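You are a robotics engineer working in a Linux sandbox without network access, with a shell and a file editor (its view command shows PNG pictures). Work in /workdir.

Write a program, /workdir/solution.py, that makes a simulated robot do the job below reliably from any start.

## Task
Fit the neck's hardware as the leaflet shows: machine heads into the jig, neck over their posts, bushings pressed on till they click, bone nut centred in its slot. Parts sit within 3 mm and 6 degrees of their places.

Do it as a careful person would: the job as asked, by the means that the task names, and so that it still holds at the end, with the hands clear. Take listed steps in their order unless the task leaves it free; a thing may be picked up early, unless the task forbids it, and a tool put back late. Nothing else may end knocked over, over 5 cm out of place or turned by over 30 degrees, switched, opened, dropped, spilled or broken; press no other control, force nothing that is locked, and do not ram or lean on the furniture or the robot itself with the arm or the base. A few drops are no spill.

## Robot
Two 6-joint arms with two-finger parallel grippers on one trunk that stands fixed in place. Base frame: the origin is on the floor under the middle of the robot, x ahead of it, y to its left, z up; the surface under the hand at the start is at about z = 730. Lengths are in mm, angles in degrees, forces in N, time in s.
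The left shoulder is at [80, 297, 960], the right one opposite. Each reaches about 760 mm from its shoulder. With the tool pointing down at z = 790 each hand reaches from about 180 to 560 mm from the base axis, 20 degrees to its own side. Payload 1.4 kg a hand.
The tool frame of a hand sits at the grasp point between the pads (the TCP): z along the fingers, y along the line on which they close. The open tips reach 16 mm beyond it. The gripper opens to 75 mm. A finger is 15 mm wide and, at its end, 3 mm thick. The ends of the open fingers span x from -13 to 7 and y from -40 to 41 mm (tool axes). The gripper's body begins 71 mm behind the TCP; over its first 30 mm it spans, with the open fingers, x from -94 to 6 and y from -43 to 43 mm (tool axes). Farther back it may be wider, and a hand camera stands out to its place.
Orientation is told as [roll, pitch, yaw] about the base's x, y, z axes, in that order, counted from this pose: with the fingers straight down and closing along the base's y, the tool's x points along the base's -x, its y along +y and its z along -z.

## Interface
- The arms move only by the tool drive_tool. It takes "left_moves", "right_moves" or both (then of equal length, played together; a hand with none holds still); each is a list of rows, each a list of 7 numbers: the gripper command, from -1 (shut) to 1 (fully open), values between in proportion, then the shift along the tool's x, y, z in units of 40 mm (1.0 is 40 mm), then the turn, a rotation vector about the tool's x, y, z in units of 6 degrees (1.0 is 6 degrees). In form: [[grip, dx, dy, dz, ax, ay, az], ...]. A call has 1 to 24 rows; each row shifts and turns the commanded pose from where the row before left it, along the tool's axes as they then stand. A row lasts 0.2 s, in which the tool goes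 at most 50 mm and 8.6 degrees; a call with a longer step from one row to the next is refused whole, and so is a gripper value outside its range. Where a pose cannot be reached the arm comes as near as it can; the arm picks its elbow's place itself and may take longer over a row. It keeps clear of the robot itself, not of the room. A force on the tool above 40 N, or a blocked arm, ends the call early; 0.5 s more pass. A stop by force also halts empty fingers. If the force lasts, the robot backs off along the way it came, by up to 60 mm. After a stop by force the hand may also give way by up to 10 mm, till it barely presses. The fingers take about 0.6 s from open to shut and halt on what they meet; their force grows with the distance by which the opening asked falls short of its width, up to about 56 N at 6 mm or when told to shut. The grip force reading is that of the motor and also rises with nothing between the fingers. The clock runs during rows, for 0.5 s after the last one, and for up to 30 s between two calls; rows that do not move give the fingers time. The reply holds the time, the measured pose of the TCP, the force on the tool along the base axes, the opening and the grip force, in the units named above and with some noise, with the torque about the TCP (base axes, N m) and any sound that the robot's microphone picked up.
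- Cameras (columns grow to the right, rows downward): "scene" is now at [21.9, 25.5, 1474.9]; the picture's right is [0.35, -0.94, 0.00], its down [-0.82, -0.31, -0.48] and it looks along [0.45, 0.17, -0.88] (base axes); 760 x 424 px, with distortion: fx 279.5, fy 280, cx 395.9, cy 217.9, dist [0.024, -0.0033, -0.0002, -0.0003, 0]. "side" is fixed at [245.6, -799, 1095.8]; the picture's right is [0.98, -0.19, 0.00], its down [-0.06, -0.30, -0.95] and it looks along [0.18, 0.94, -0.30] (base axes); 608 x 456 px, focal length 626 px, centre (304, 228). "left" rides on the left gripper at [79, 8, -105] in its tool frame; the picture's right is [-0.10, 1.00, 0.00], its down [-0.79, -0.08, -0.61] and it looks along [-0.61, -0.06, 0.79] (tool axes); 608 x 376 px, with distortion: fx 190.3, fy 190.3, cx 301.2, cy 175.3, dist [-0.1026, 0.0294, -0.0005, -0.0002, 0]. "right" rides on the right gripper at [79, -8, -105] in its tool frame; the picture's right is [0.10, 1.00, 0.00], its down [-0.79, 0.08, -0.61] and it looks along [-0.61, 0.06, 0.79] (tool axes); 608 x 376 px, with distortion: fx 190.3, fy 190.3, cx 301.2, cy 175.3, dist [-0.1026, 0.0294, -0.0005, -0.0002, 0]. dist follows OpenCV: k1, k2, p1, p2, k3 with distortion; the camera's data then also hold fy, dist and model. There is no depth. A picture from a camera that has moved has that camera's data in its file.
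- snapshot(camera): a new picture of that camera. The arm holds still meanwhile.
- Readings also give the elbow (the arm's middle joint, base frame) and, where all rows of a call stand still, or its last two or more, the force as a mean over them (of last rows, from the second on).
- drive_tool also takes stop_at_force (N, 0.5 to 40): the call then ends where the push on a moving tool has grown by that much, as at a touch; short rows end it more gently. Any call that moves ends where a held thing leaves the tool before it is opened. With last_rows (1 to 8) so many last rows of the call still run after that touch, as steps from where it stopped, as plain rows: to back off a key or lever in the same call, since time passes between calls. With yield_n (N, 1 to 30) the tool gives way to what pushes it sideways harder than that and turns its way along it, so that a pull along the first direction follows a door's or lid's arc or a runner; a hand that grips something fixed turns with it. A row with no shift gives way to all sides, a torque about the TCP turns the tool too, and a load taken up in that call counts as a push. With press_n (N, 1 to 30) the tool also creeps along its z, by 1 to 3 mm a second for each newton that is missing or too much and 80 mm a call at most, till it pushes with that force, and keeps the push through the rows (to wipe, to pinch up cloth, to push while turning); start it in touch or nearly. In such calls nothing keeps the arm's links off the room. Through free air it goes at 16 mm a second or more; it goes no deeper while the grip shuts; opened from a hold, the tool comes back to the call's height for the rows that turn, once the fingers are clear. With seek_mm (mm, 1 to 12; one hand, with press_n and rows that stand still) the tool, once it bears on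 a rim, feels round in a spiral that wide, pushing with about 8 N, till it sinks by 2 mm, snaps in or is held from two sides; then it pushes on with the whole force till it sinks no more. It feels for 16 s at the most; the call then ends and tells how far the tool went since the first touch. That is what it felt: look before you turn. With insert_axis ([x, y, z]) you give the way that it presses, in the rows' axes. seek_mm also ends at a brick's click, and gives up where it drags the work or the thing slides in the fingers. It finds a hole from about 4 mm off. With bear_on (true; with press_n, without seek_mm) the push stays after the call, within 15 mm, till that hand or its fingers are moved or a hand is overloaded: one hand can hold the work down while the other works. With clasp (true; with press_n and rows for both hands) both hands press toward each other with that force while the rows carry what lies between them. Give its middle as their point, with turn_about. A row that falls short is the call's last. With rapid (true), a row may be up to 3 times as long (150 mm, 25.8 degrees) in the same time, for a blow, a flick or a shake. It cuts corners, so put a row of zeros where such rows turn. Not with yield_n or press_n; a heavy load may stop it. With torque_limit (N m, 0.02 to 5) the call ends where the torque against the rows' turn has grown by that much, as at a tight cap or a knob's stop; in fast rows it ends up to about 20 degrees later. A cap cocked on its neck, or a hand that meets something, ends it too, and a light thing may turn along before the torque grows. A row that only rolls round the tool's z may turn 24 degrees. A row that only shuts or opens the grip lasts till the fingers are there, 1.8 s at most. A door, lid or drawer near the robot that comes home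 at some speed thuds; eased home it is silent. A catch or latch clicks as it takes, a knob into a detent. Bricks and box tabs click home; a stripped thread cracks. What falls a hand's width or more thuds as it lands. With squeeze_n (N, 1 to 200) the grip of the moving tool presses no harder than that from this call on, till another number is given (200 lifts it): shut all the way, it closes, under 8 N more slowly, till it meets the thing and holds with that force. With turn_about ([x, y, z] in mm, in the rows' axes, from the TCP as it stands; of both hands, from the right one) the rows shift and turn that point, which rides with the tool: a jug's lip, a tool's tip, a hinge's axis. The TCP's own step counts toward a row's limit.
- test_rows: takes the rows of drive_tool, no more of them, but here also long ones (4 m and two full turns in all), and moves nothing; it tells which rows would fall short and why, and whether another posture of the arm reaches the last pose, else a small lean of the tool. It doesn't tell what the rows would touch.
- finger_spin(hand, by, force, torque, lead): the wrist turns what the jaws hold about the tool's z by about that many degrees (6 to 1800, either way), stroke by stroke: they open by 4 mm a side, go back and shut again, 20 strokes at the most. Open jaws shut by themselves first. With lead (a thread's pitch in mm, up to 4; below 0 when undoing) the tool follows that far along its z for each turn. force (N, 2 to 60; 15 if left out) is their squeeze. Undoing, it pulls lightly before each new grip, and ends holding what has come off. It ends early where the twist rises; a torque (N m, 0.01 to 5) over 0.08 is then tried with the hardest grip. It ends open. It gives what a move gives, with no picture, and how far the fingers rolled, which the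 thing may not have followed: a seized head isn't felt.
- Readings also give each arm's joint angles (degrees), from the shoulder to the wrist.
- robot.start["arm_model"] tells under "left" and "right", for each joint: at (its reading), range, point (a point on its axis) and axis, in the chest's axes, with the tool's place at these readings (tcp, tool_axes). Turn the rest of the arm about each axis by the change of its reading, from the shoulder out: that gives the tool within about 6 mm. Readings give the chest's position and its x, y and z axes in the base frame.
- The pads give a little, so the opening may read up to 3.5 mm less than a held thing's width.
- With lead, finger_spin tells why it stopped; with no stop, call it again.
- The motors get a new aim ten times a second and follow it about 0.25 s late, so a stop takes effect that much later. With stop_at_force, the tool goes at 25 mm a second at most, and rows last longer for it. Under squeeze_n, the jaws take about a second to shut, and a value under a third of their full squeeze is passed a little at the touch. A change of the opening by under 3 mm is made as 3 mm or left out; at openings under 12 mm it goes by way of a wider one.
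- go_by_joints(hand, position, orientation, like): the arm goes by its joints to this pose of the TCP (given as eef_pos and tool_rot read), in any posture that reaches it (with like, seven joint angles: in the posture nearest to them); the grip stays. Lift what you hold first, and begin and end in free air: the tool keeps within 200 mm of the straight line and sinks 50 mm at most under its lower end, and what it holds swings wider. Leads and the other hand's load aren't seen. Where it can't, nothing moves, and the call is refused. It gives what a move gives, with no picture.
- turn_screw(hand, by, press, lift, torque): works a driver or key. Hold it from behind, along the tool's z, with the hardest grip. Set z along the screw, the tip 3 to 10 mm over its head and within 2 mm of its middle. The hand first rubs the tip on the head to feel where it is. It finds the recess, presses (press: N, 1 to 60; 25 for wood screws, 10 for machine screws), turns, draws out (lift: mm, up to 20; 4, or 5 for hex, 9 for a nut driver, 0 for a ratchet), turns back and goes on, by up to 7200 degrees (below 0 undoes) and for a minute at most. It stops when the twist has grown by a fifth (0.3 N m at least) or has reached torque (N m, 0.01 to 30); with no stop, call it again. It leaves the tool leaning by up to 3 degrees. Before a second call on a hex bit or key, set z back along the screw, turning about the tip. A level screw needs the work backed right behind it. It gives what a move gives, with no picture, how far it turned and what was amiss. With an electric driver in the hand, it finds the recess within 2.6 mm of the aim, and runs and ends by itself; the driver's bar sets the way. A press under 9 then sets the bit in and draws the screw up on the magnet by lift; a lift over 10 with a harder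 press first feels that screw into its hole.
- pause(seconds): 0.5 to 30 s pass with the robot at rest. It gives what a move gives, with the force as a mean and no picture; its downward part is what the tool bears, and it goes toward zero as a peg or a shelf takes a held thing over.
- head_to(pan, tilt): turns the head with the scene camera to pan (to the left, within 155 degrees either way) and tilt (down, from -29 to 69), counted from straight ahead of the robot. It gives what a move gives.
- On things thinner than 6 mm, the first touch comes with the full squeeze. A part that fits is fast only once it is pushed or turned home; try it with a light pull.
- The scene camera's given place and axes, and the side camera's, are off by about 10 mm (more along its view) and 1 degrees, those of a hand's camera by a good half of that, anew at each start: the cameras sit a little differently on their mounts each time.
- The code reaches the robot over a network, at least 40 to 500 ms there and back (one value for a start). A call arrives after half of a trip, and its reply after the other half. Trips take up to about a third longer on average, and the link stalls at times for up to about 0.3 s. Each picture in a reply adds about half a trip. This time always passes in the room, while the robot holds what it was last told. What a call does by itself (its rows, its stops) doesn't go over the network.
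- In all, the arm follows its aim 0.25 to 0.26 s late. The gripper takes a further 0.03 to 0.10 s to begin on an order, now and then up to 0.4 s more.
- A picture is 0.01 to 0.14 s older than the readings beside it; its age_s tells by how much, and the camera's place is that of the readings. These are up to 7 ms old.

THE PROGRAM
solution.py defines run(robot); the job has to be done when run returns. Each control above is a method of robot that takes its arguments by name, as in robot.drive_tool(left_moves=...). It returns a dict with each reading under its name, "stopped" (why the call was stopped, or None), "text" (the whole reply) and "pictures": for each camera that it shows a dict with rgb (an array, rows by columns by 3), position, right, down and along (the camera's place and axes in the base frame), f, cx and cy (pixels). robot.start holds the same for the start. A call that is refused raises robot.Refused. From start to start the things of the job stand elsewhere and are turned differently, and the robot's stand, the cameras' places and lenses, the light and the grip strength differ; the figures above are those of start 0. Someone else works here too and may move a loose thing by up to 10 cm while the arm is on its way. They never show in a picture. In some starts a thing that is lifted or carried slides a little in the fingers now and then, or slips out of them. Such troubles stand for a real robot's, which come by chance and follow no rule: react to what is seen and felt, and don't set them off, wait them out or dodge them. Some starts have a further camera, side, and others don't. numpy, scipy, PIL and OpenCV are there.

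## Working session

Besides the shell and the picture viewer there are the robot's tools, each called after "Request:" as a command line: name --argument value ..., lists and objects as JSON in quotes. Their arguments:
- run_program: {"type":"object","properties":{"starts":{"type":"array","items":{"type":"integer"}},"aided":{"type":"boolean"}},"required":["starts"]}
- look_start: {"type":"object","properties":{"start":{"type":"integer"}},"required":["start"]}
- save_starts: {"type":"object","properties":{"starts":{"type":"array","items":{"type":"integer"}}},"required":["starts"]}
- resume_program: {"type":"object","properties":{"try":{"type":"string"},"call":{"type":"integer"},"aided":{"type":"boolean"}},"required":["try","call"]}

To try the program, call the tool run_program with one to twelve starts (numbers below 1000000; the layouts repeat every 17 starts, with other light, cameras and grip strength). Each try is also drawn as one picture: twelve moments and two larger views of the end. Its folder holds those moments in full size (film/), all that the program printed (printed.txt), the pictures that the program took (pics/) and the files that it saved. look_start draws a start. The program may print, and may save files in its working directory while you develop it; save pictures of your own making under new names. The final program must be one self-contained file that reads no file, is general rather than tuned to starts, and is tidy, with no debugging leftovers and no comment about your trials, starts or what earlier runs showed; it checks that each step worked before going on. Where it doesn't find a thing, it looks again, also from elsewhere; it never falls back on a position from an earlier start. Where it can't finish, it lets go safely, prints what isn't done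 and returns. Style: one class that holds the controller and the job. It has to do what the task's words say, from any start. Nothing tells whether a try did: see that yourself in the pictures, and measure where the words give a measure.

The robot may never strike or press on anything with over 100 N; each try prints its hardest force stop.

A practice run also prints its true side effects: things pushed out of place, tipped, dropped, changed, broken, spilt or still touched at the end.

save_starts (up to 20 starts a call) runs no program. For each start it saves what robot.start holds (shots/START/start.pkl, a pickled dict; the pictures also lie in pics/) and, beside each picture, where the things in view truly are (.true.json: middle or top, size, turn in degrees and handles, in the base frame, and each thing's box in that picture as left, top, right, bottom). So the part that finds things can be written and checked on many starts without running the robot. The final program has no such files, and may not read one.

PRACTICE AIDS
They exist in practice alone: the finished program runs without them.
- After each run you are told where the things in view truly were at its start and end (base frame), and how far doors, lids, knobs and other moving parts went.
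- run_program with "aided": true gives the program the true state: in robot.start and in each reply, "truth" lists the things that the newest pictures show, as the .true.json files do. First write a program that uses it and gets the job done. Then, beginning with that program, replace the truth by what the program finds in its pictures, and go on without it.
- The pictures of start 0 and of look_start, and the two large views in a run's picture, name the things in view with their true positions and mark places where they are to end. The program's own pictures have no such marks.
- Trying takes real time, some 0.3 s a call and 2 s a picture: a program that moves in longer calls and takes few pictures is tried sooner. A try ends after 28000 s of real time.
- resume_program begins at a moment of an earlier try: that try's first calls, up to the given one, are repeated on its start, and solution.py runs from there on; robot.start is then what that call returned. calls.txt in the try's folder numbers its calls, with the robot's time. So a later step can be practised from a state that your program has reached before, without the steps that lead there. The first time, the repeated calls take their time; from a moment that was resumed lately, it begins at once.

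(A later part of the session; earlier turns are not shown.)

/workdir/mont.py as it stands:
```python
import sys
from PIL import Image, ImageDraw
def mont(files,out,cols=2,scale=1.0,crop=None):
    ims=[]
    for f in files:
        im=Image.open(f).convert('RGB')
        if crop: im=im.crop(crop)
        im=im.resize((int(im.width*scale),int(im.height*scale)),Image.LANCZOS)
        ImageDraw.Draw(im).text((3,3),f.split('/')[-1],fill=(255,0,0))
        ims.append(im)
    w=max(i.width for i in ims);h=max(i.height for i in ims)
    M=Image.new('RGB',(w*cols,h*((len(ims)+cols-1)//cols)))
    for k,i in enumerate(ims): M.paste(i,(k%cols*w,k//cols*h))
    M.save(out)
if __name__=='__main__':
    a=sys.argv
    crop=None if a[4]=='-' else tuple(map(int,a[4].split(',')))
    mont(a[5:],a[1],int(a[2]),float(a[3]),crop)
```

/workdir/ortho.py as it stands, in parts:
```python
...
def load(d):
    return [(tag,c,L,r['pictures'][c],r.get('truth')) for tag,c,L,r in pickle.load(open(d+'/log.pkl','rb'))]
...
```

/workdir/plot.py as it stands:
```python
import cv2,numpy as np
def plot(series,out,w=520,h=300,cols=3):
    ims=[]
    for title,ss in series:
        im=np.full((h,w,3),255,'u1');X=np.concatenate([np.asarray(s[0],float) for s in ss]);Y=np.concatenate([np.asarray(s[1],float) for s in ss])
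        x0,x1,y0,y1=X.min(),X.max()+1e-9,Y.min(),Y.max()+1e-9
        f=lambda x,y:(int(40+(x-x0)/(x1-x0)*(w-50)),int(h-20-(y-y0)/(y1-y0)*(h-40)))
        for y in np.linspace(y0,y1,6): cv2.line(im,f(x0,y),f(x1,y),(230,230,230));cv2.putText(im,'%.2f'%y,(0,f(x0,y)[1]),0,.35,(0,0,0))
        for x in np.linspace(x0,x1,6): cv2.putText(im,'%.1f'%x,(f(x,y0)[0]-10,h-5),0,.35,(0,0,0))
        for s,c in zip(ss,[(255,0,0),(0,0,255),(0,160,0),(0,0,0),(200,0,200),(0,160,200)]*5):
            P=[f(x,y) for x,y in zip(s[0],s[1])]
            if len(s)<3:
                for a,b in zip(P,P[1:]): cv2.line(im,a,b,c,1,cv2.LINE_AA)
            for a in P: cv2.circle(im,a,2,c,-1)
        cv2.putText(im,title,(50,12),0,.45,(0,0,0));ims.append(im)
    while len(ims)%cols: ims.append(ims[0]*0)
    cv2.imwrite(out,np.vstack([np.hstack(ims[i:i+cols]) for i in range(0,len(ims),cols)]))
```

```bash
cd /workdir && cut -c1-240 runs/010_start0/log.txt | grep -v unseen | head -90; grep -A1 VIEW runs/010_start5/log.txt
```

```text
VIEW 0 left t=0.0 call=0 cpu=0 [348.4 244.9 955.2 y179.7 l179.3]
   match ['left'] [1.] [278.] surp 2.3 [-4.49  0.41 -9.3  -0.13 -0.1   0.07]
True [ 83.63   5.5  -96.58 -28.15 -31.32  91.66]
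VIEW 1 right t=0.0 call=0 cpu=1 [312.7 -107.5 956.9 y-179.2 l179.0]
   match ['right'] [0.97] [282.] surp 2.5 [14.07  0.24 -7.88 -0.09  0.42  0.03]
True [ 66.83  -7.57 -96.14 -30.69 -28.07  80.92]
VIEW 2 right t=3.0 call=2 cpu=1 [432.1 -91.9 867.5 y-165.2 l170.0]
   match ['board', 'jig', 'neck'] [1.   0.98 0.  ] [ 404. 2088.    0.] surp 0.9 [-0.9   5.82  4.5   1.02 -1.21  1.11]
   match ['treb'] [0.66] [147.] surp 0.7 [-0.04  0.19 -0.26 -0.45 -0.74 -0.43]
   match ['treb'] [0.78] [162.] surp 0.8 [ 0.18 -0.2   0.06  0.1  -0.57 -0.94]
   match ['bass'] [0.98] [135.] surp 0.6 [ 0.02  0.37  0.04 -0.38  0.01  0.57]
   match ['bass'] [0.72] [58.] surp 0.7 [ 0.26  0.51  0.01 -0.18  0.04  0.61]
far dq [  1.49  -1.69  12.87 -26.35   0.02  -7.74] err [ 0.12 -0.31 -0.47  0.   -0.09  0.05] [2.47 2.84 4.71] lag [-0.45 -1.69 -1.01 -1.04 -1.   -0.83  0.49  1.39  1.11  1.    0.99  0.8 ]
VIEW 3 right t=6.2 call=4 cpu=2 [461.4 -74.5 826.3 y-157.3 l157.3]
   match ['board', 'jig', 'neck'] [1.   0.94 0.  ] [ 470. 2590.    0.] surp 1.2 [ 0.28  1.82  0.33 -0.05 -0.08 -0.05]
   match ['treb'] [0.62] [278.] surp 1.0 [ 0.14  0.01 -0.15 -0.84 -0.2   0.16]
   match ['treb'] [0.53] [304.] surp 0.6 [ 0.06  0.01 -0.23 -0.12 -0.27 -0.12]
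down dq [ 0.28  1.84  0.79 -3.48  0.08  0.19] err [ 0.09  0.08 -0.33 -0.02 -0.03  0.1 ] [1.32 1.57 0.98] lag [-0.45 -1.69 -1.01 -1.05 -1.   -0.83  0.49  1.42  1.11  1.    0.99  0.8 ]
again dq [ 0.06  0.08 -0.32 -0.02 -0.05  0.08] err [ 0.13  0.14 -0.13 -0.01 -0.05  0.07] [-0.17  1.29 -0.44] lag [-0.45 -1.69 -1.01 -1.05 -1.   -0.83  0.49  1.42  1.11  1.    0.99  0.8 ]
small dq [ 0.29  0.88 -1.24  0.38  0.01  0.22] err [-0.02 -0.01 -0.08 -0.45  0.02  0.13] [2.18 1.01 0.85] lag [-0.45 -1.69 -1.04 -1.05 -1.   -0.83  0.49  1.41  1.11  1.    0.99  0.8 ]
far dq [ -3.85   5.16 -15.37  17.51  -8.26 -25.19] err [ 0.02  0.22 -0.24 -0.2   0.02 -0.09] [ 1.68  0.47 -0.54] lag [-0.45 -1.69 -1.11 -1.05 -0.99 -0.86  0.49  1.48  1.11  0.94  0.99  0.8 ]
down dq [-0.22  1.08  3.05 -4.33 -0.08 -0.32] err [-0.14 -0.2   0.24 -0.1  -0.08  0.07] [-0.03 -1.01  0.52] lag [-0.45 -1.69 -1.11 -1.08 -0.99 -0.86  0.49  1.42  1.18  0.94  0.99  0.8 ]
again dq [-0.14 -0.2   0.24 -0.1  -0.08  0.07] err [-0.14 -0.17 -0.16 -0.11 -0.09 -0.03] [2.07 0.05 2.09] lag [-0.45 -1.69 -1.11 -1.08 -0.99 -0.86  0.49  1.42  1.18  0.94  0.99  0.8 ]
small dq [-0.06  0.19 -1.36  0.72 -0.07  0.05] err [-0.09  0.19 -0.24 -0.07 -0.06  0.05] [ 1.3   0.04 -0.33] lag [-0.45 -1.69 -1.18 -1.08 -0.99 -0.86  0.49  1.42  1.18  0.94  0.99  0.8 ]
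far dq [  2.12   4.18 -11.07   5.12   2.8   10.6 ] err [-0.15  0.04  0.17 -0.13 -0.02  0.2 ] [ 0.12 -1.19 -1.09] lag [-0.45 -1.69 -1.13 -1.08 -0.99 -0.86  0.44  1.43  1.18  0.9   0.99  0.86]
VIEW 4 right t=21.4 call=13 cpu=2 [498.2 -62.1 829.3 y-142.8 l162.6]
   match ['board', 'jig', 'neck'] [0.95 0.96 0.  ] [ 446. 2316.    0.] surp 0.8 [ 0.71 -0.37 -1.13 -0.14 -0.12 -0.09]
   match ['treb'] [0.61] [219.] surp 1.0 [-0.19 -0.32 -0.31 -0.57  0.19 -0.06]
   match ['treb'] [0.55] [323.] surp 0.8 [-0.11 -0.28 -0.27  0.02 -0.05  0.07]
down dq [-0.4   1.37  2.58 -3.96  0.09  0.  ] err [-0.03  0.   -0.07  0.07  0.1  -0.  ] [ 0.33 -0.44  0.28] lag [-0.45 -1.69 -1.13 -1.06 -0.99 -0.86  0.44  1.43  1.16  0.9   0.99  0.86]
again dq [-0.04  0.01 -0.09  0.1   0.07 -0.02] err [-0.05  0.02 -0.1   0.09  0.08 -0.02] [ 0.4  -0.54  0.2 ] lag [-0.45 -1.69 -1.13 -1.06 -0.99 -0.86  0.44  1.43  1.16  0.9   0.99  0.86]
small dq [-0.18  0.67 -1.17  0.52  0.04 -0.15] err [-0.08  0.32 -0.41  0.1   0.04 -0.13] [ 1.33 -0.34 -0.74] lag [-0.45 -1.69 -1.25 -1.06 -0.99 -0.86  0.44  1.43  1.16  0.9   0.99  0.86]
far dq [  3.71 -11.57  15.76  -2.27   4.69  15.68] err [ 0.06  0.07 -0.51  0.54  0.08  0.28] [0.26 0.68 1.66] lag [-0.45 -1.67 -1.25 -0.89 -0.99 -0.86  0.46  1.43  1.01  0.9   1.01  0.94]
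down dq [ 0.07  2.09  0.89 -2.87  0.02  0.28] err [ 0.11  0.27 -0.58  0.46  0.14  0.07] [0.53 0.87 0.38] lag [-0.45 -1.67 -1.25 -0.75 -0.99 -0.86  0.46  1.51  0.83  0.9   1.01  0.94]
again dq [ 0.1   0.27 -0.58  0.46  0.14  0.06] err [-0.01  0.08 -0.09 -0.15  0.05  0.06] [ 0.97  0.37 -0.13] lag [-0.45 -1.67 -1.25 -0.75 -0.99 -0.86  0.46  1.51  0.83  0.9   1.01  0.94]
small dq [ 0.23  0.39 -0.92  0.37  0.11  0.29] err [ 0.16  0.07 -0.07 -0.02  0.2  -0.1 ] [-0.06  0.7  -0.22] lag [-0.45 -1.67 -1.28 -0.75 -0.99 -0.86  0.46  1.51  0.83  0.9   1.01  0.94]
far dq [ -1.27 -12.08  16.45 -12.53  14.65  25.77] err [ 0.02 -0.07 -0.2   0.06  0.36 -0.03] [ 1.45 -0.23  1.59] lag [-0.44 -1.69 -1.28 -0.74 -0.99 -0.86  0.46  1.51  0.77  0.9   1.12  0.93]
VIEW 5 right t=37.3 call=22 cpu=3 [447.3 -99.3 831.4 y173.6 l152.0]
   match ['board', 'jig', 'neck'] [0.99 0.97 0.  ] [ 491. 2218.    0.] surp 1.5 [ 1.3  -0.96 -0.17 -0.09  0.08 -0.36]
down dq [-0.37  2.08  1.51 -3.72  0.33 -0.11] err [-0.12 -0.26  0.13 -0.02 -0.09 -0.1 ] [ 0.21 -0.5   1.22] lag [-0.44 -1.69 -1.28 -0.74 -0.99 -0.86  0.46  1.44  0.81  0.9   1.12  0.93]
again dq [-0.1  -0.25  0.13 -0.05 -0.09 -0.12] err [-0.09 -0.2  -0.06 -0.03 -0.1  -0.12] [1.08 0.13 1.73] lag [-0.44 -1.69 -1.28 -0.74 -0.99 -0.86  0.46  1.44  0.81  0.9   1.12  0.93]
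small dq [-0.06 -0.55  0.74 -0.48 -0.09 -0.1 ] err [-0.11 -0.36  0.1  -0.21 -0.07 -0.1 ] [ 1.27 -0.03  2.28] lag [-0.44 -1.69 -1.28 -0.74 -0.99 -0.86  0.46  1.44  0.81  0.9   1.12  0.93]
far dq [ -3.15   5.53 -18.36  19.18  -6.81  -3.68] err [-0.02  0.25 -0.23  0.19  0.07  0.02] [ 0.13  0.02 -0.99] lag [-0.45 -1.69 -1.34 -0.74 -0.97 -0.85  0.46  1.51  0.81  0.96  1.12  0.93]
down dq [ 0.25  1.72  2.22 -3.72  0.13  0.21] err [ 0.08  0.12 -0.27  0.18 -0.07 -0.2 ] [0.13 0.87 0.21] lag [-0.45 -1.69 -1.34 -0.69 -0.97 -0.85  0.46  1.55  0.73  0.96  1.12  0.93]
again dq [ 0.08  0.12 -0.27  0.18 -0.08 -0.2 ] err [ 0.05 -0.26  0.33 -0.34 -0.07  0.  ] [-0.22  0.6   0.61] lag [-0.45 -1.69 -1.34 -0.69 -0.97 -0.85  0.46  1.55  0.73  0.96  1.12  0.93]
small dq [ 0.12 -0.4   0.95 -0.81 -0.06  0.06] err [ 0.05 -0.41 -0.17  0.08 -0.06  0.07] [1.24 1.38 3.71] lag [-0.45 -1.69 -1.34 -0.66 -0.97 -0.85  0.46  1.55  0.68  0.96  1.12  0.93]
far dq [-2.41 -9.98 11.95 -2.95 -1.53 -4.41] err [ 0.16 -0.09  0.44 -0.35  0.09 -0.1 ] [-1.37  0.32 -1.18] lag [-0.4  -1.72 -1.34 -0.77 -0.95 -0.88  0.46  1.55  0.81  0.96  1.12  0.93]
VIEW 6 right t=52.0 call=31 cpu=4 [434.1 -132.5 833.3 y178.0 l161.1]
   match ['board', 'jig', 'neck'] [1.   0.97 0.  ] [ 476. 1928.    0.] surp 0.8 [-0.86 -0.47 -0.92 -0.1   0.16  0.04]
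   match ['treb'] [0.99] [66.] surp 0.5 [ 0.07 -0.1  -0.2  -0.03 -0.07  0.08]
   match ['treb'] [0.78] [187.] surp 0.5 [ 0.06 -0.02 -0.12 -0.16 -0.06  0.13]
   match ['bass'] [0.67] [138.] surp 0.2 [-0.03  0.02  0.1   0.04 -0.09 -0.09]
   match ['bass'] [0.63] [133.] surp 0.7 [-0.21 -0.1   0.17 -0.03 -0.11 -0.07]
down dq [ 0.48  2.16  2.2  -4.15  0.2   0.15] err [ 0.12 -0.35  0.22 -0.14  0.02  0.04] [-0.19  0.89  1.59] lag [-0.4  -1.72 -1.34 -0.81 -0.95 -0.88  0.46  1.44  0.88  0.96  1.12  0.93]
again dq [ 0.13 -0.36  0.21 -0.14  0.01  0.05] err [ 0.06 -0.29 -0.22  0.24  0.    0.06] [0.92 0.96 2.77] lag [-0.4  -1.72 -1.34 -0.81 -0.95 -0.88  0.46  1.44  0.88  0.96  1.12  0.93]
small dq [ 0.48 -0.24  0.34 -0.31  0.12  0.47] err [ 0.08 -0.24 -0.07  0.08  0.02  0.17] [0.47 0.92 1.85] lag [-0.4  -1.72 -1.34 -0.81 -0.95 -0.88  0.46  1.44  0.88  0.96  1.12  0.93]
far dq [ -0.88   3.1  -10.09  -6.19  -9.35 -27.36] err [-0.02 -0.2   0.47 -0.15 -0.04  0.02] [-1.47 -0.66 -0.63] lag [-0.4  -1.72 -1.2  -0.85 -0.96 -0.88  0.46  1.38  0.88  0.96  1.12  0.93]
down dq [-0.01  1.25  3.16 -4.3  -0.04  0.04] err [-0.09 -0.06  0.14 -0.11 -0.15 -0.05] [-0.11 -0.4  -0.09] lag [-0.4  -1.72 -1.2  -0.89 -0.96 -0.88  0.46  1.37  0.92  0.96  1.12  0.93]
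again dq [-0.08 -0.06  0.14 -0.11 -0.15 -0.05] err [ 0.   -0.05  0.13 -0.11  0.16 -0.04] [-0.04 -0.51 -0.17] lag [-0.4  -1.72 -1.2  -0.89 -0.96 -0.88  0.46  1.37  0.92  0.96  1.12  0.93]
small dq [-0.02 -0.28  1.14 -0.89  0.15 -0.05] err [-0.11 -0.24  0.07 -0.08 -0.16 -0.06] [ 0.71 -0.22  1.71] lag [-0.4  -1.72 -1.2  -0.91 -0.96 -0.88  0.46  1.37  0.94  0.96  1.12  0.93]
far dq [ 1.98 -6.74  8.66  1.37 -1.49 -2.96] err [ 0.08  0.09 -0.17 -0.13  0.12  0.14] [1.12 0.96 0.33] lag [-0.4  -1.69 -1.2  -0.91 -0.92 -0.83  0.48  1.37  0.89  0.92  1.12  0.93]
VIEW 7 right t=67.5 call=40 cpu=4 [444.3 -102.7 820.0 y-148.4 l153.9]
   match ['board', 'jig', 'neck'] [1.   0.94 0.  ] [ 378. 1951.   11.] surp 1.2 [ 0.5   1.2  -0.22 -0.08 -0.05 -0.02]
   match ['treb'] [0.6] [136.] surp 0.6 [ 0.03 -0.08 -0.11 -0.32  0.05  0.04]
   match ['treb'] [0.6] [170.] surp 0.8 [ 0.13 -0.11 -0.1  -0.32 -0.02  0.12]
   match ['bass'] [0.64] [243.] surp 1.0 [-0.18 -0.14 -0.04 -0.62 -0.05  0.18]
down dq [ 0.39  2.42  1.49 -4.2   0.34  0.39] err [ 0.02 -0.08 -0.01  0.08 -0.27 -0.11] [-0.42  0.51  0.51] lag [-0.4  -1.69 -1.2  -0.89 -0.92 -0.83  0.48  1.34  0.88  0.92  1.12  0.93]
again dq [-0.02 -0.09  0.01  0.08 -0.31 -0.14] err [-0.01 -0.08  0.01  0.07 -0.12  0.06] [-0.24  0.18  0.44] lag [-0.4  -1.69 -1.2  -0.89 -0.92 -0.83  0.48  1.34  0.88  0.92  1.12  0.93]
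small dq [ 0.2  -0.76  0.42  0.33 -0.03  0.25] err [ 0.01 -0.04 -0.66  0.24 -0.12 -0.25] [3.03 1.74 3.03] lag [-0.4  -1.69 -1.2  -0.89 -0.92 -0.83  0.48  1.34  0.88  0.92  1.12  0.93]
far dq [  2.8    4.27 -14.38  15.17   0.72   0.86] err [ 0.01  0.05  0.21  0.08 -0.08 -0.14] [-1.57 -1.11 -1.42] lag [-0.4  -1.69 -1.14 -0.89 -0.92 -0.83  0.49  1.36  0.88  0.94  1.12  0.89]
down dq [ 0.14  1.88  2.28 -3.82 -0.07 -0.01] err [ 0.01 -0.11  0.19 -0.31 -0.06 -0.01] [0.24 0.34 0.18] lag [-0.4  -1.69 -1.14 -0.98 -0.92 -0.83  0.49  1.33  0.94  0.94  1.12  0.89]
again dq [ 0.   -0.11  0.19 -0.31 -0.06 -0.02] err [ 0.   -0.11  0.17 -0.13 -0.06 -0.02] [-0.29  0.01  0.12] lag [-0.4  -1.69 -1.14 -0.98 -0.92 -0.83  0.49  1.33  0.94  0.94  1.12  0.89]
small dq [ 0.43 -0.05  0.86 -0.89  0.09  0.39] err [ 0.08 -0.02 -0.04  0.    0.1   0.19] [-0.03  0.54  0.27] lag [-0.4  -1.69 -1.14 -0.98 -0.92 -0.83  0.49  1.33  0.93  0.94  1.12  0.89]
end 165.6 cpu 5.578007142000001
VIEW 0 left t=0.0 call=0 cpu=0 [353.1 177.9 955.7 y179.3 l179.5]
   match ['left'] [0.95] [227.] surp 2.4 [ 3.77  4.45  5.22  0.44 -0.12 -0.45]
--
VIEW 1 right t=0.0 call=0 cpu=1 [316.5 -104.2 955.7 y-179.0 l179.6]
   match ['right'] [0.97] [250.] surp 0.7 [-2.06  1.06 -0.63  0.09 -0.19 -0.08]
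--
VIEW 2 right t=3.5 call=2 cpu=1 [480.4 -143.0 867.8 y-164.9 l170.4]
   match ['board', 'jig', 'neck'] [1.   0.98 0.82] [ 439. 1841.  308.] surp 1.8 [15.02  7.    1.71  0.62 -0.68 -3.2 ]
--
VIEW 3 right t=7.9 call=4 cpu=2 [510.9 -121.3 826.1 y-157.5 l157.5]
   match ['board', 'jig', 'neck'] [1.   0.93 0.  ] [ 516. 2315.    0.] surp 1.5 [ 0.73  3.03  2.21  0.36 -0.01 -0.11]
--
VIEW 4 right t=25.8 call=13 cpu=3 [548.5 -112.1 828.8 y-143.0 l162.9]
   match ['board', 'jig', 'neck'] [0.94 0.98 0.11] [ 429. 2425.   22.] surp 0.9 [ 1.37  0.37  0.99  0.09 -0.07 -0.27]
--
VIEW 5 right t=44.5 call=22 cpu=3 [498.3 -149.2 832.7 y173.7 l151.5]
   match ['board', 'jig', 'neck'] [1.   0.97 0.  ] [ 414. 2021.    0.] surp 1.9 [ 2.8  -1.58  0.51  0.15 -0.04 -0.43]
--
VIEW 6 right t=62.5 call=31 cpu=4 [482.6 -183.2 833.5 y178.1 l161.0]
   match ['board', 'jig', 'neck'] [1.   0.97 0.  ] [ 408. 1828.    0.] surp 0.9 [ 0.44 -0.93 -0.59 -0.05  0.04 -0.02]
--
VIEW 7 right t=80.9 call=40 cpu=5 [495.6 -152.4 822.3 y-148.4 l153.6]
   match ['board', 'jig', 'neck'] [0.99 0.93 0.54] [ 402. 1882.  165.] surp 1.3 [-0.37  0.97 -0.14 -0.03  0.18  0.  ]
```

```bash
cd /workdir && cat > t.py <<'EOF'
import pickle,numpy as np
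from plot import plot
S=[]
for s in(0,5):
    rec,lag=pickle.load(open(f'runs/010_start{s}/rec.pkl','rb'));print(np.degrees(lag).round(2))
    A=np.degrees([r[0] for r in rec]);d=np.degrees([r[1] for r in rec]);t=np.array([r[2] for r in rec]);print(d[:,:3].std(0))
    for j in range(3,6): S.append((f's{s} j{j}',[(A[t==k,j],d[t==k,j],1) for k in(0,1)]))
plot(S,'v/b.png')
EOF
python t.py; python mont.py v/a.png 1 1.3 0,0,1216,400 runs/010_start0/im/00{2,3,6}.jpg
```

```text
[[-0.43 -1.69 -1.02 -0.98 -0.92 -0.83]
 [ 0.49  1.26  0.93  0.94  1.06  0.89]]
[0.04460021 0.01905997 0.02284199]
[[-0.35 -1.77 -0.89 -1.29 -0.73 -0.79]
 [ 0.55  1.5   0.91  0.89  0.89  0.96]]
[0.05769586 0.01920496 0.02655807]
```

View /workdir/v/a.png

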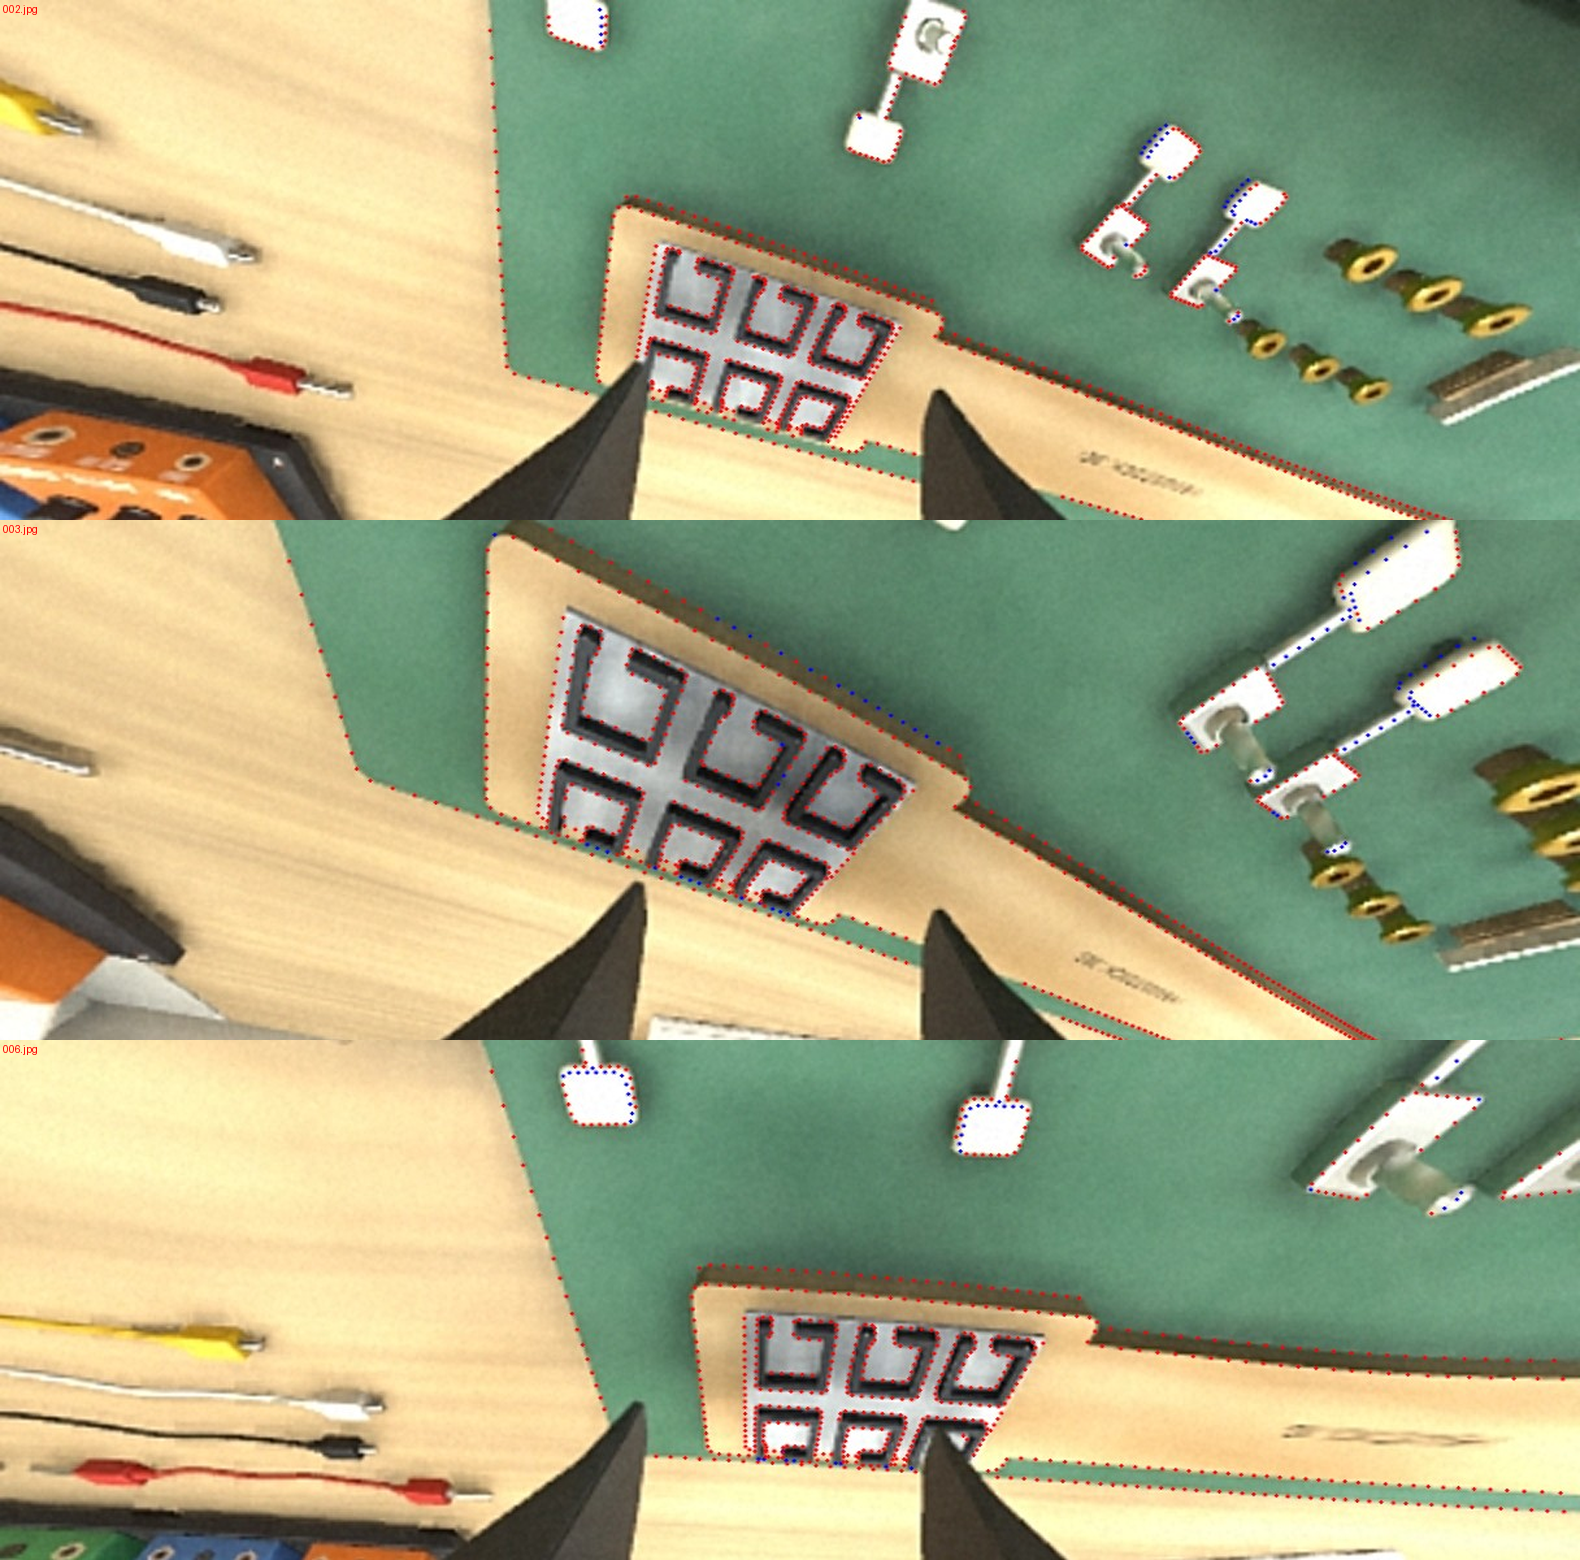

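View /workdir/v/b.png

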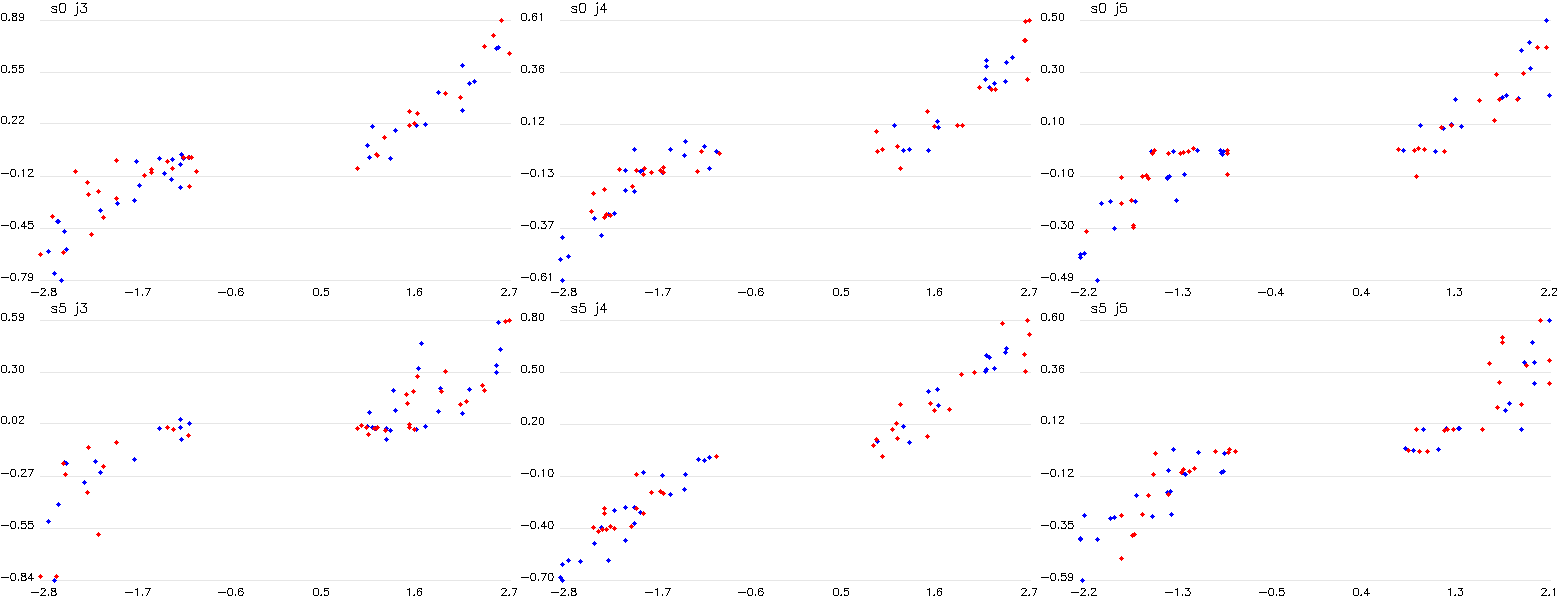

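```bash
cd /workdir && ls && wc -l src/* dev/* && cat src/a_geom.py src/b_shapes.py
```

```text
base.py
core.py
dev
dump.py
fing.py
finger.pkl
fit1.py
fit2.py
g.pkl
geo.py
kin.py
mk.py
mk.sh
mont.py
old
ortho.py
pics
plot.py
poses.pkl
poses2.pkl
runs
shots
solution.py
src
start0
t.py
tab.py
v
vis.py
   93 src/a_geom.py
  189 src/b_shapes.py
  121 src/c_image.py
  198 src/d_state.py
  127 src/e_motion.py
   52 dev/dbg.py
   27 dev/x1.py
  807 total
"""Fits the hardware of a guitar neck: machine heads, neck, bushings and nut.

Every thing is a set of convex solids whose edges are matched to the pictures. One Kalman filter
holds the places of all things together with the errors of the arms and cameras. The arms are
commanded joint by joint, with their friction and softness allowed for.
Lengths are in mm and forces in N; poses are 4 x 4 matrices.
"""
from types import SimpleNamespace

import cv2
import numpy as np
from scipy.spatial import ConvexHull
from scipy.spatial.transform import Rotation

DEG = np.pi / 180
UP = np.array([0.0, 0.0, 1.0])


# ------------------------------------------------------------------ rigid motions

def cross_matrix(v):
    return np.array([[0, -v[2], v[1]], [v[2], 0, -v[0]], [-v[1], v[0], 0]])


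def turn(vector):
    """Rotation matrix of a rotation vector."""
    angle = np.linalg.norm(vector)
    k = cross_matrix(np.asarray(vector) / max(angle, 1e-12))
    return np.eye(3) + np.sin(angle) * k + (1 - np.cos(angle)) * k @ k


def pose(at=(0, 0, 0), axes=np.eye(3)):
    out = np.eye(4)
    out[:3, :3], out[:3, 3] = axes, at
    return out


def flat(x=0.0, y=0.0, z=0.0, yaw=0.0):
    """An upright pose; yaw in degrees."""
    return pose((x, y, z), turn(UP * yaw * DEG))


def invert(t):
    return pose(-t[:3, :3].T @ t[:3, 3], t[:3, :3].T)


def carry(t, points):
    return np.asarray(points, float) @ t[:3, :3].T + t[:3, 3]


def twist(six):
    """Pose of a shift followed by a rotation vector."""
    return pose(six[:3], turn(six[3:]))


def untwist(t):
    return np.r_[t[:3, 3], Rotation.from_matrix(t[:3, :3]).as_rotvec()]


def gap(goal, now):
    """Shift and rotation vector from one pose to another, along their common parent's axes."""
    return untwist(pose(goal[:3, 3] - now[:3, 3], goal[:3, :3] @ now[:3, :3].T))


def adjoint(t):
    """Turns a small twist of a frame into the same motion told in the frame's parent."""
    out = np.kron(np.eye(2), t[:3, :3])
    out[:3, 3:] = cross_matrix(t[:3, 3]) @ t[:3, :3]
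    return out


def yaw_of(t):
    return np.arctan2(t[1, 0], t[0, 0]) / DEG


def lean_of(t):
    return np.arccos(np.clip(t[2, 2], -1, 1)) / DEG


def wrap(degrees):
    return (degrees + 180) % 360 - 180


def spread(shift, angle):
    """Six standard deviations from mm and degrees, each one number or three."""
    return np.r_[np.ones(3) * shift, np.ones(3) * angle * DEG]


def attitude(yaw, tilt):
    """Tool axes with a level closing line: fingers tilted away from the camera, then turned."""
    return turn(UP * yaw * DEG) @ turn((0, -tilt * DEG, 0)) @ np.diag([-1.0, 1.0, -1.0])


# ------------------------------------------------------------------ shapes of the things

COLOURS = {
    "unknown": (np.nan,) * 3, "table": (225, 190, 140), "felt": (75, 125, 95),
    "ply": (230, 190, 125), "ply side": (105, 80, 45), "steel": (180, 185, 190),
    "black": (50, 50, 55), "cork": (215, 155, 95), "cork side": (125, 85, 50),
    "maple": (230, 190, 105), "maple side": (125, 95, 40), "rosewood": (110, 80, 68),
    "rosewood side": (55, 35, 22), "hole": (55, 40, 22), "bone": (235, 235, 228),
    "bone side": (160, 160, 148), "ivory": (240, 235, 205), "ivory side": (160, 155, 125),
    "chrome": (225, 225, 220), "chrome side": (105, 125, 100), "brass": (215, 175, 65),
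    "brass side": (80, 85, 25), "peg": (95, 70, 45)}
MATERIALS = list(COLOURS)
PALETTE = np.array(list(COLOURS.values()), float)

BOARD_HALF = (165.0, 370.0)
BOARD_THICKNESS = 9.0
POST_ROW, POST_PITCH, POST_HEIGHT = 21.0, 37.0, 37.0
POCKET_FLOOR, POCKET_RIM = 15.0, 21.0
HOUSING_HEIGHT = 11.0
STOCK_THICKNESS = 14.0
NUT_SLOT = (0.0, 92.0, 20.0)

# The outline of a finger: tool z, outer y, back edge x, inner y (y counted from the pad).
FINGER = np.array([
    (15, 2.79, -7.2, 0.20), (12, 3.46, -9.9, 0.19), (8, 4.23, -13.5, 0.20), (3, 5.13, -18.0, 0.20),
    (-3, 6.14, -23.0, 0.48), (-10, 7.41, -28.8, 0.81), (-18, 10.36, -35.1, 1.43),
    (-27, 14.23, -42.0, 2.04), (-36, 17.97, -48.8, 2.59), (-44, 21.32, -54.8, 3.07)])
FINGER_FRONT, FINGER_TIP = 5.85, 16.0


def box(x0, x1, y0, y1, corner=0.0):
    (x0, x1), (y0, y1), c = sorted((x0, x1)), sorted((y0, y1)), corner
    if not c:
        return [(x0, y0), (x1, y0), (x1, y1), (x0, y1)]
    return [(x0 + c, y0), (x1 - c, y0), (x1, y0 + c), (x1, y1 - c),
            (x1 - c, y1), (x0 + c, y1), (x0, y1 - c), (x0, y0 + c)]


def disc(x, y, radius, sides=14):
    angle = np.arange(sides) * 2 * np.pi / sides
    radius *= 2 / (1 + np.cos(np.pi / sides))
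    return np.c_[x + radius * np.cos(angle), y + radius * np.sin(angle)]


def prism(outline, low, high, top, side=None, edges="top bottom upright", step=3.0):
    """A convex solid over an anticlockwise outline, with points along the named edges."""
    outline = np.array(outline, float)
    count = len(outline)
    lower, upper = (np.c_[outline, np.full(count, z)] for z in (low, high))
    sides = np.cross(np.roll(lower, -1, 0) - lower, UP)
    normals = np.vstack([UP, -UP, sides / np.linalg.norm(sides, axis=1, keepdims=True)])
    ends = {"top": (upper, np.roll(upper, -1, 0)), "bottom": (lower, np.roll(lower, -1, 0)),
            "upright": (lower, upper)}
    samples = []
    for name in edges.split():
        for a, b in zip(*ends[name]):
            length = np.linalg.norm(b - a)
            n = max(1, round(length / step))
            samples += [np.r_[a + (b - a) * (i + 0.5) / n, (b - a) / n] for i in range(n)]
    return (np.c_[normals, (normals * np.vstack([upper[0], lower[0], lower])).sum(1)],
            [top] + [side or top] * (count + 1), samples, np.vstack([lower, upper]))


def hull(points, material):
    planes = np.unique(ConvexHull(points).equations.round(5), axis=0) * [1, 1, 1, -1]
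    return planes, [material] * len(planes), [], np.array(points, float)


def shape(solids):
    """Joins solids: their planes, the planes' materials, edge points and edge pieces."""
    samples = np.array([s for solid in solids for s in solid[2]]).reshape(-1, 6)
    return SimpleNamespace(
        planes=np.vstack([solid[0] for solid in solids]),
        materials=np.array([MATERIALS.index(m) for solid in solids for m in solid[1]]),
        first=np.cumsum([0] + [len(solid[0]) for solid in solids[:-1]]),
        corners=np.vstack([solid[3] for solid in solids]),
        points=samples[:, :3], pieces=samples[:, 3:])


def board_shape():
    x, y = BOARD_HALF
    return shape([prism(box(-3000, 3000, -3000, 3000), -30, -BOARD_THICKNESS, "table", edges=""),
                  prism(box(-x, x, -y, y), -BOARD_THICKNESS, 0, "felt", "ply side", "top", 8)])


def jig_shape():
    """Origin under the middle of the pockets, y toward the heel."""
    solids = [prism(box(-48, 48, -75, 75, 3), 0, 12, "ply", "ply side", "top bottom", 5),
              prism(box(-36, 36, 70, 572), 0, 12, "ply", "ply side", "top bottom", 8),
              prism(box(-39, 39, -56, 56), 12, POCKET_FLOOR, "steel", edges="top", step=4),
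              prism(box(-29, 29, 493.5, 553.5), 12, 26, "cork", "cork side", step=4)]
    near, far, half, wall = 11.55, 34.35, 10.4, 3.7
    walls = [(near - wall, near, -half, half), (near - wall, far + wall, -half - wall, -half),
             (near - wall, far + wall, half, half + wall), (far, far + wall, -1, half),
             (far, far + wall, -half, -9)]
    for side in (-1, 1):
        solids.append(prism(box(side * 29.5, side * 35.5, 507, 546), 12, 37.5, "black", step=4))
        solids += [prism(box(side * x0, side * x1, y + y0, y + y1), POCKET_FLOOR, POCKET_RIM, "black",
                         step=4) for y in (-POST_PITCH, 0, POST_PITCH) for x0, x1, y0, y1 in walls]
    return shape(solids)


def neck_shape():
    """Origin under the middle of the holes, y toward the heel."""
    stock = [(0, -80), (36.2, -61.4), (36.2, 58.9), (24, 72), (-24, 72), (-36.2, 58.9),
             (-35.3, -52), (-30, -67.2)]
    rims = "top bottom"
    solids = [
        prism(stock, 0, STOCK_THICKNESS, "maple", "maple side", rims, 4),
        prism([(-24, 72), (24, 72), (21.5, 86), (-21.5, 86)], 0, STOCK_THICKNESS, "maple",
              "maple side", rims, 4),
        prism([(-21.5, 85), (21.5, 85), (28, 558.4), (-28, 558.4)], 8, 19.9, "maple", "maple side", ""),
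        prism([(-21.55, 94.8), (21.55, 94.8), (28.05, 558.4), (-28.05, 558.4)], 19, 25, "rosewood",
              "rosewood side", "top", 8),
        prism(box(-21.5, 21.5, 85, 89.3), 19.9, 23.5, "rosewood", "rosewood side", rims, 4)]
    solids += [prism(disc(x, y, 5.0), STOCK_THICKNESS - 1, STOCK_THICKNESS + 0.02, "hole", edges="top")
               for x in (-POST_ROW, POST_ROW) for y in (-POST_PITCH, 0, POST_PITCH)]
    frets = 94.7 + 648.5 * (1 - 2 ** (-np.arange(23) / 12))
    solids += [prism(disc(0, frets[n - 1:n + 1].mean(), 3.2, 8), 24, 25.03, "bone", edges="top")
               for n in (3, 5, 7, 9, 15, 17, 19, 21)]
    return shape(solids)


def head_shape(shaft):
    """Origin under the post, x toward the key, whose shaft runs at y = shaft."""
    return shape([
        prism(box(-8.2, 12.2, -9.2, 9.2), 0, HOUSING_HEIGHT, "chrome", "chrome side", "top", 2.5),
        prism(disc(0, 0, 4.5, 8), HOUSING_HEIGHT, 15, "unknown", edges=""),
        prism(disc(0, 0, 3, 10), 15, POST_HEIGHT - 3, "chrome side", edges="upright"),
        prism(disc(0, 0, 2.4, 8), POST_HEIGHT - 3, POST_HEIGHT - 1, "chrome", edges="top", step=2),
        prism(box(13, 28, shaft - 1.5, shaft + 1.5), 5.5, 7.5, "chrome", edges="top", step=2.5),
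        prism(box(28.5, 40.5, shaft - 8.5, shaft + 8.5, 1.5), 4, 9, "ivory", "ivory side",
              "top bottom", 2.5)])


def bushing_shape():
    """Origin in the middle of the shank's end."""
    return shape([prism(disc(0, 0, 4.7), 0, 7, "brass side", edges="bottom upright", step=2),
                  prism(disc(0, 0, 7.5), 7, 9.5, "brass side", edges="", step=2),
                  prism(disc(0, 0, 6.6), 9, 10, "brass", edges="top", step=2),
                  prism(disc(0, 0, 3.2, 12), 9, 10.02, "hole", edges="top", step=2)])


def nut_shape():
    """Origin in the middle of the underside, x along its length."""
    return shape([prism(box(-21.5, 21.5, -2.5, 2.5), 0, 10, "bone", "bone side", step=2.5)])


def gripper_shape(opening, grow=0.0):
    """Fingers and body in the tool frame, grown by a margin."""
    outline = np.vstack([(FINGER_TIP, 2.6, -6.5, 0.2), FINGER, (-58, 28, -100, 3)])
    solids = [prism(box(-100, 8, -48, 48), -100, -58, "unknown", edges="")]
    for side in (-1, 1):
        for part in (outline[[0, 4, 6]], outline[[6, 10]], outline[10:]):
            points = [(x, side * (opening / 2 + y), z + grow) for z, outer, back, inner in part
                      for x in (FINGER_FRONT + grow, back - grow) for y in (inner - grow, outer + grow)]
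            solids.append(hull(points, "unknown"))
    return shape(solids)


def cast(scene, origin, rays):
    """How far along each ray the (shape, pose) pairs are first hit, and on which material."""
    depth, material = np.full(len(rays), np.inf), np.zeros(len(rays), int)
    for form, place in scene:
        start, way = carry(invert(place), origin), rays @ place[:3, :3]
        way[np.abs(way) < 1e-9] = 1e-9
        ends = (np.array([form.corners.min(0), form.corners.max(0)])[:, None] - start) / way
        near = np.flatnonzero(ends.min(0).max(1) < np.minimum(ends.max(0).min(1), depth))
        if not len(near):
            continue
        slope = (way[near] @ form.planes[:, :3].T).astype("f4")
        slope[np.abs(slope) < 1e-7] = 1e-7
        reach = (form.planes[:, 3] - form.planes[:, :3] @ start).astype("f4") / slope
        inward = np.where(slope < 0, reach, -np.inf)
        enter = np.maximum.reduceat(inward, form.first, 1)
        leave = np.minimum.reduceat(np.where(slope > 0, reach, np.inf), form.first, 1)
        first = np.where((enter < leave) & (enter > 0), enter, np.inf).min(1)
        hit = first < depth[near]
        depth[near[hit]] = first[hit]
        material[near[hit]] = form.materials[np.abs(inward[hit] - first[hit, None]).argmin(1)]
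    return depth, material


def distance(form, points):
    """Lower bound of each point's distance from a shape; below zero inside."""
    outside = points @ form.planes[:, :3].T - form.planes[:, 3]
    return np.maximum.reduceat(outside, form.first, 1).min(1)
```

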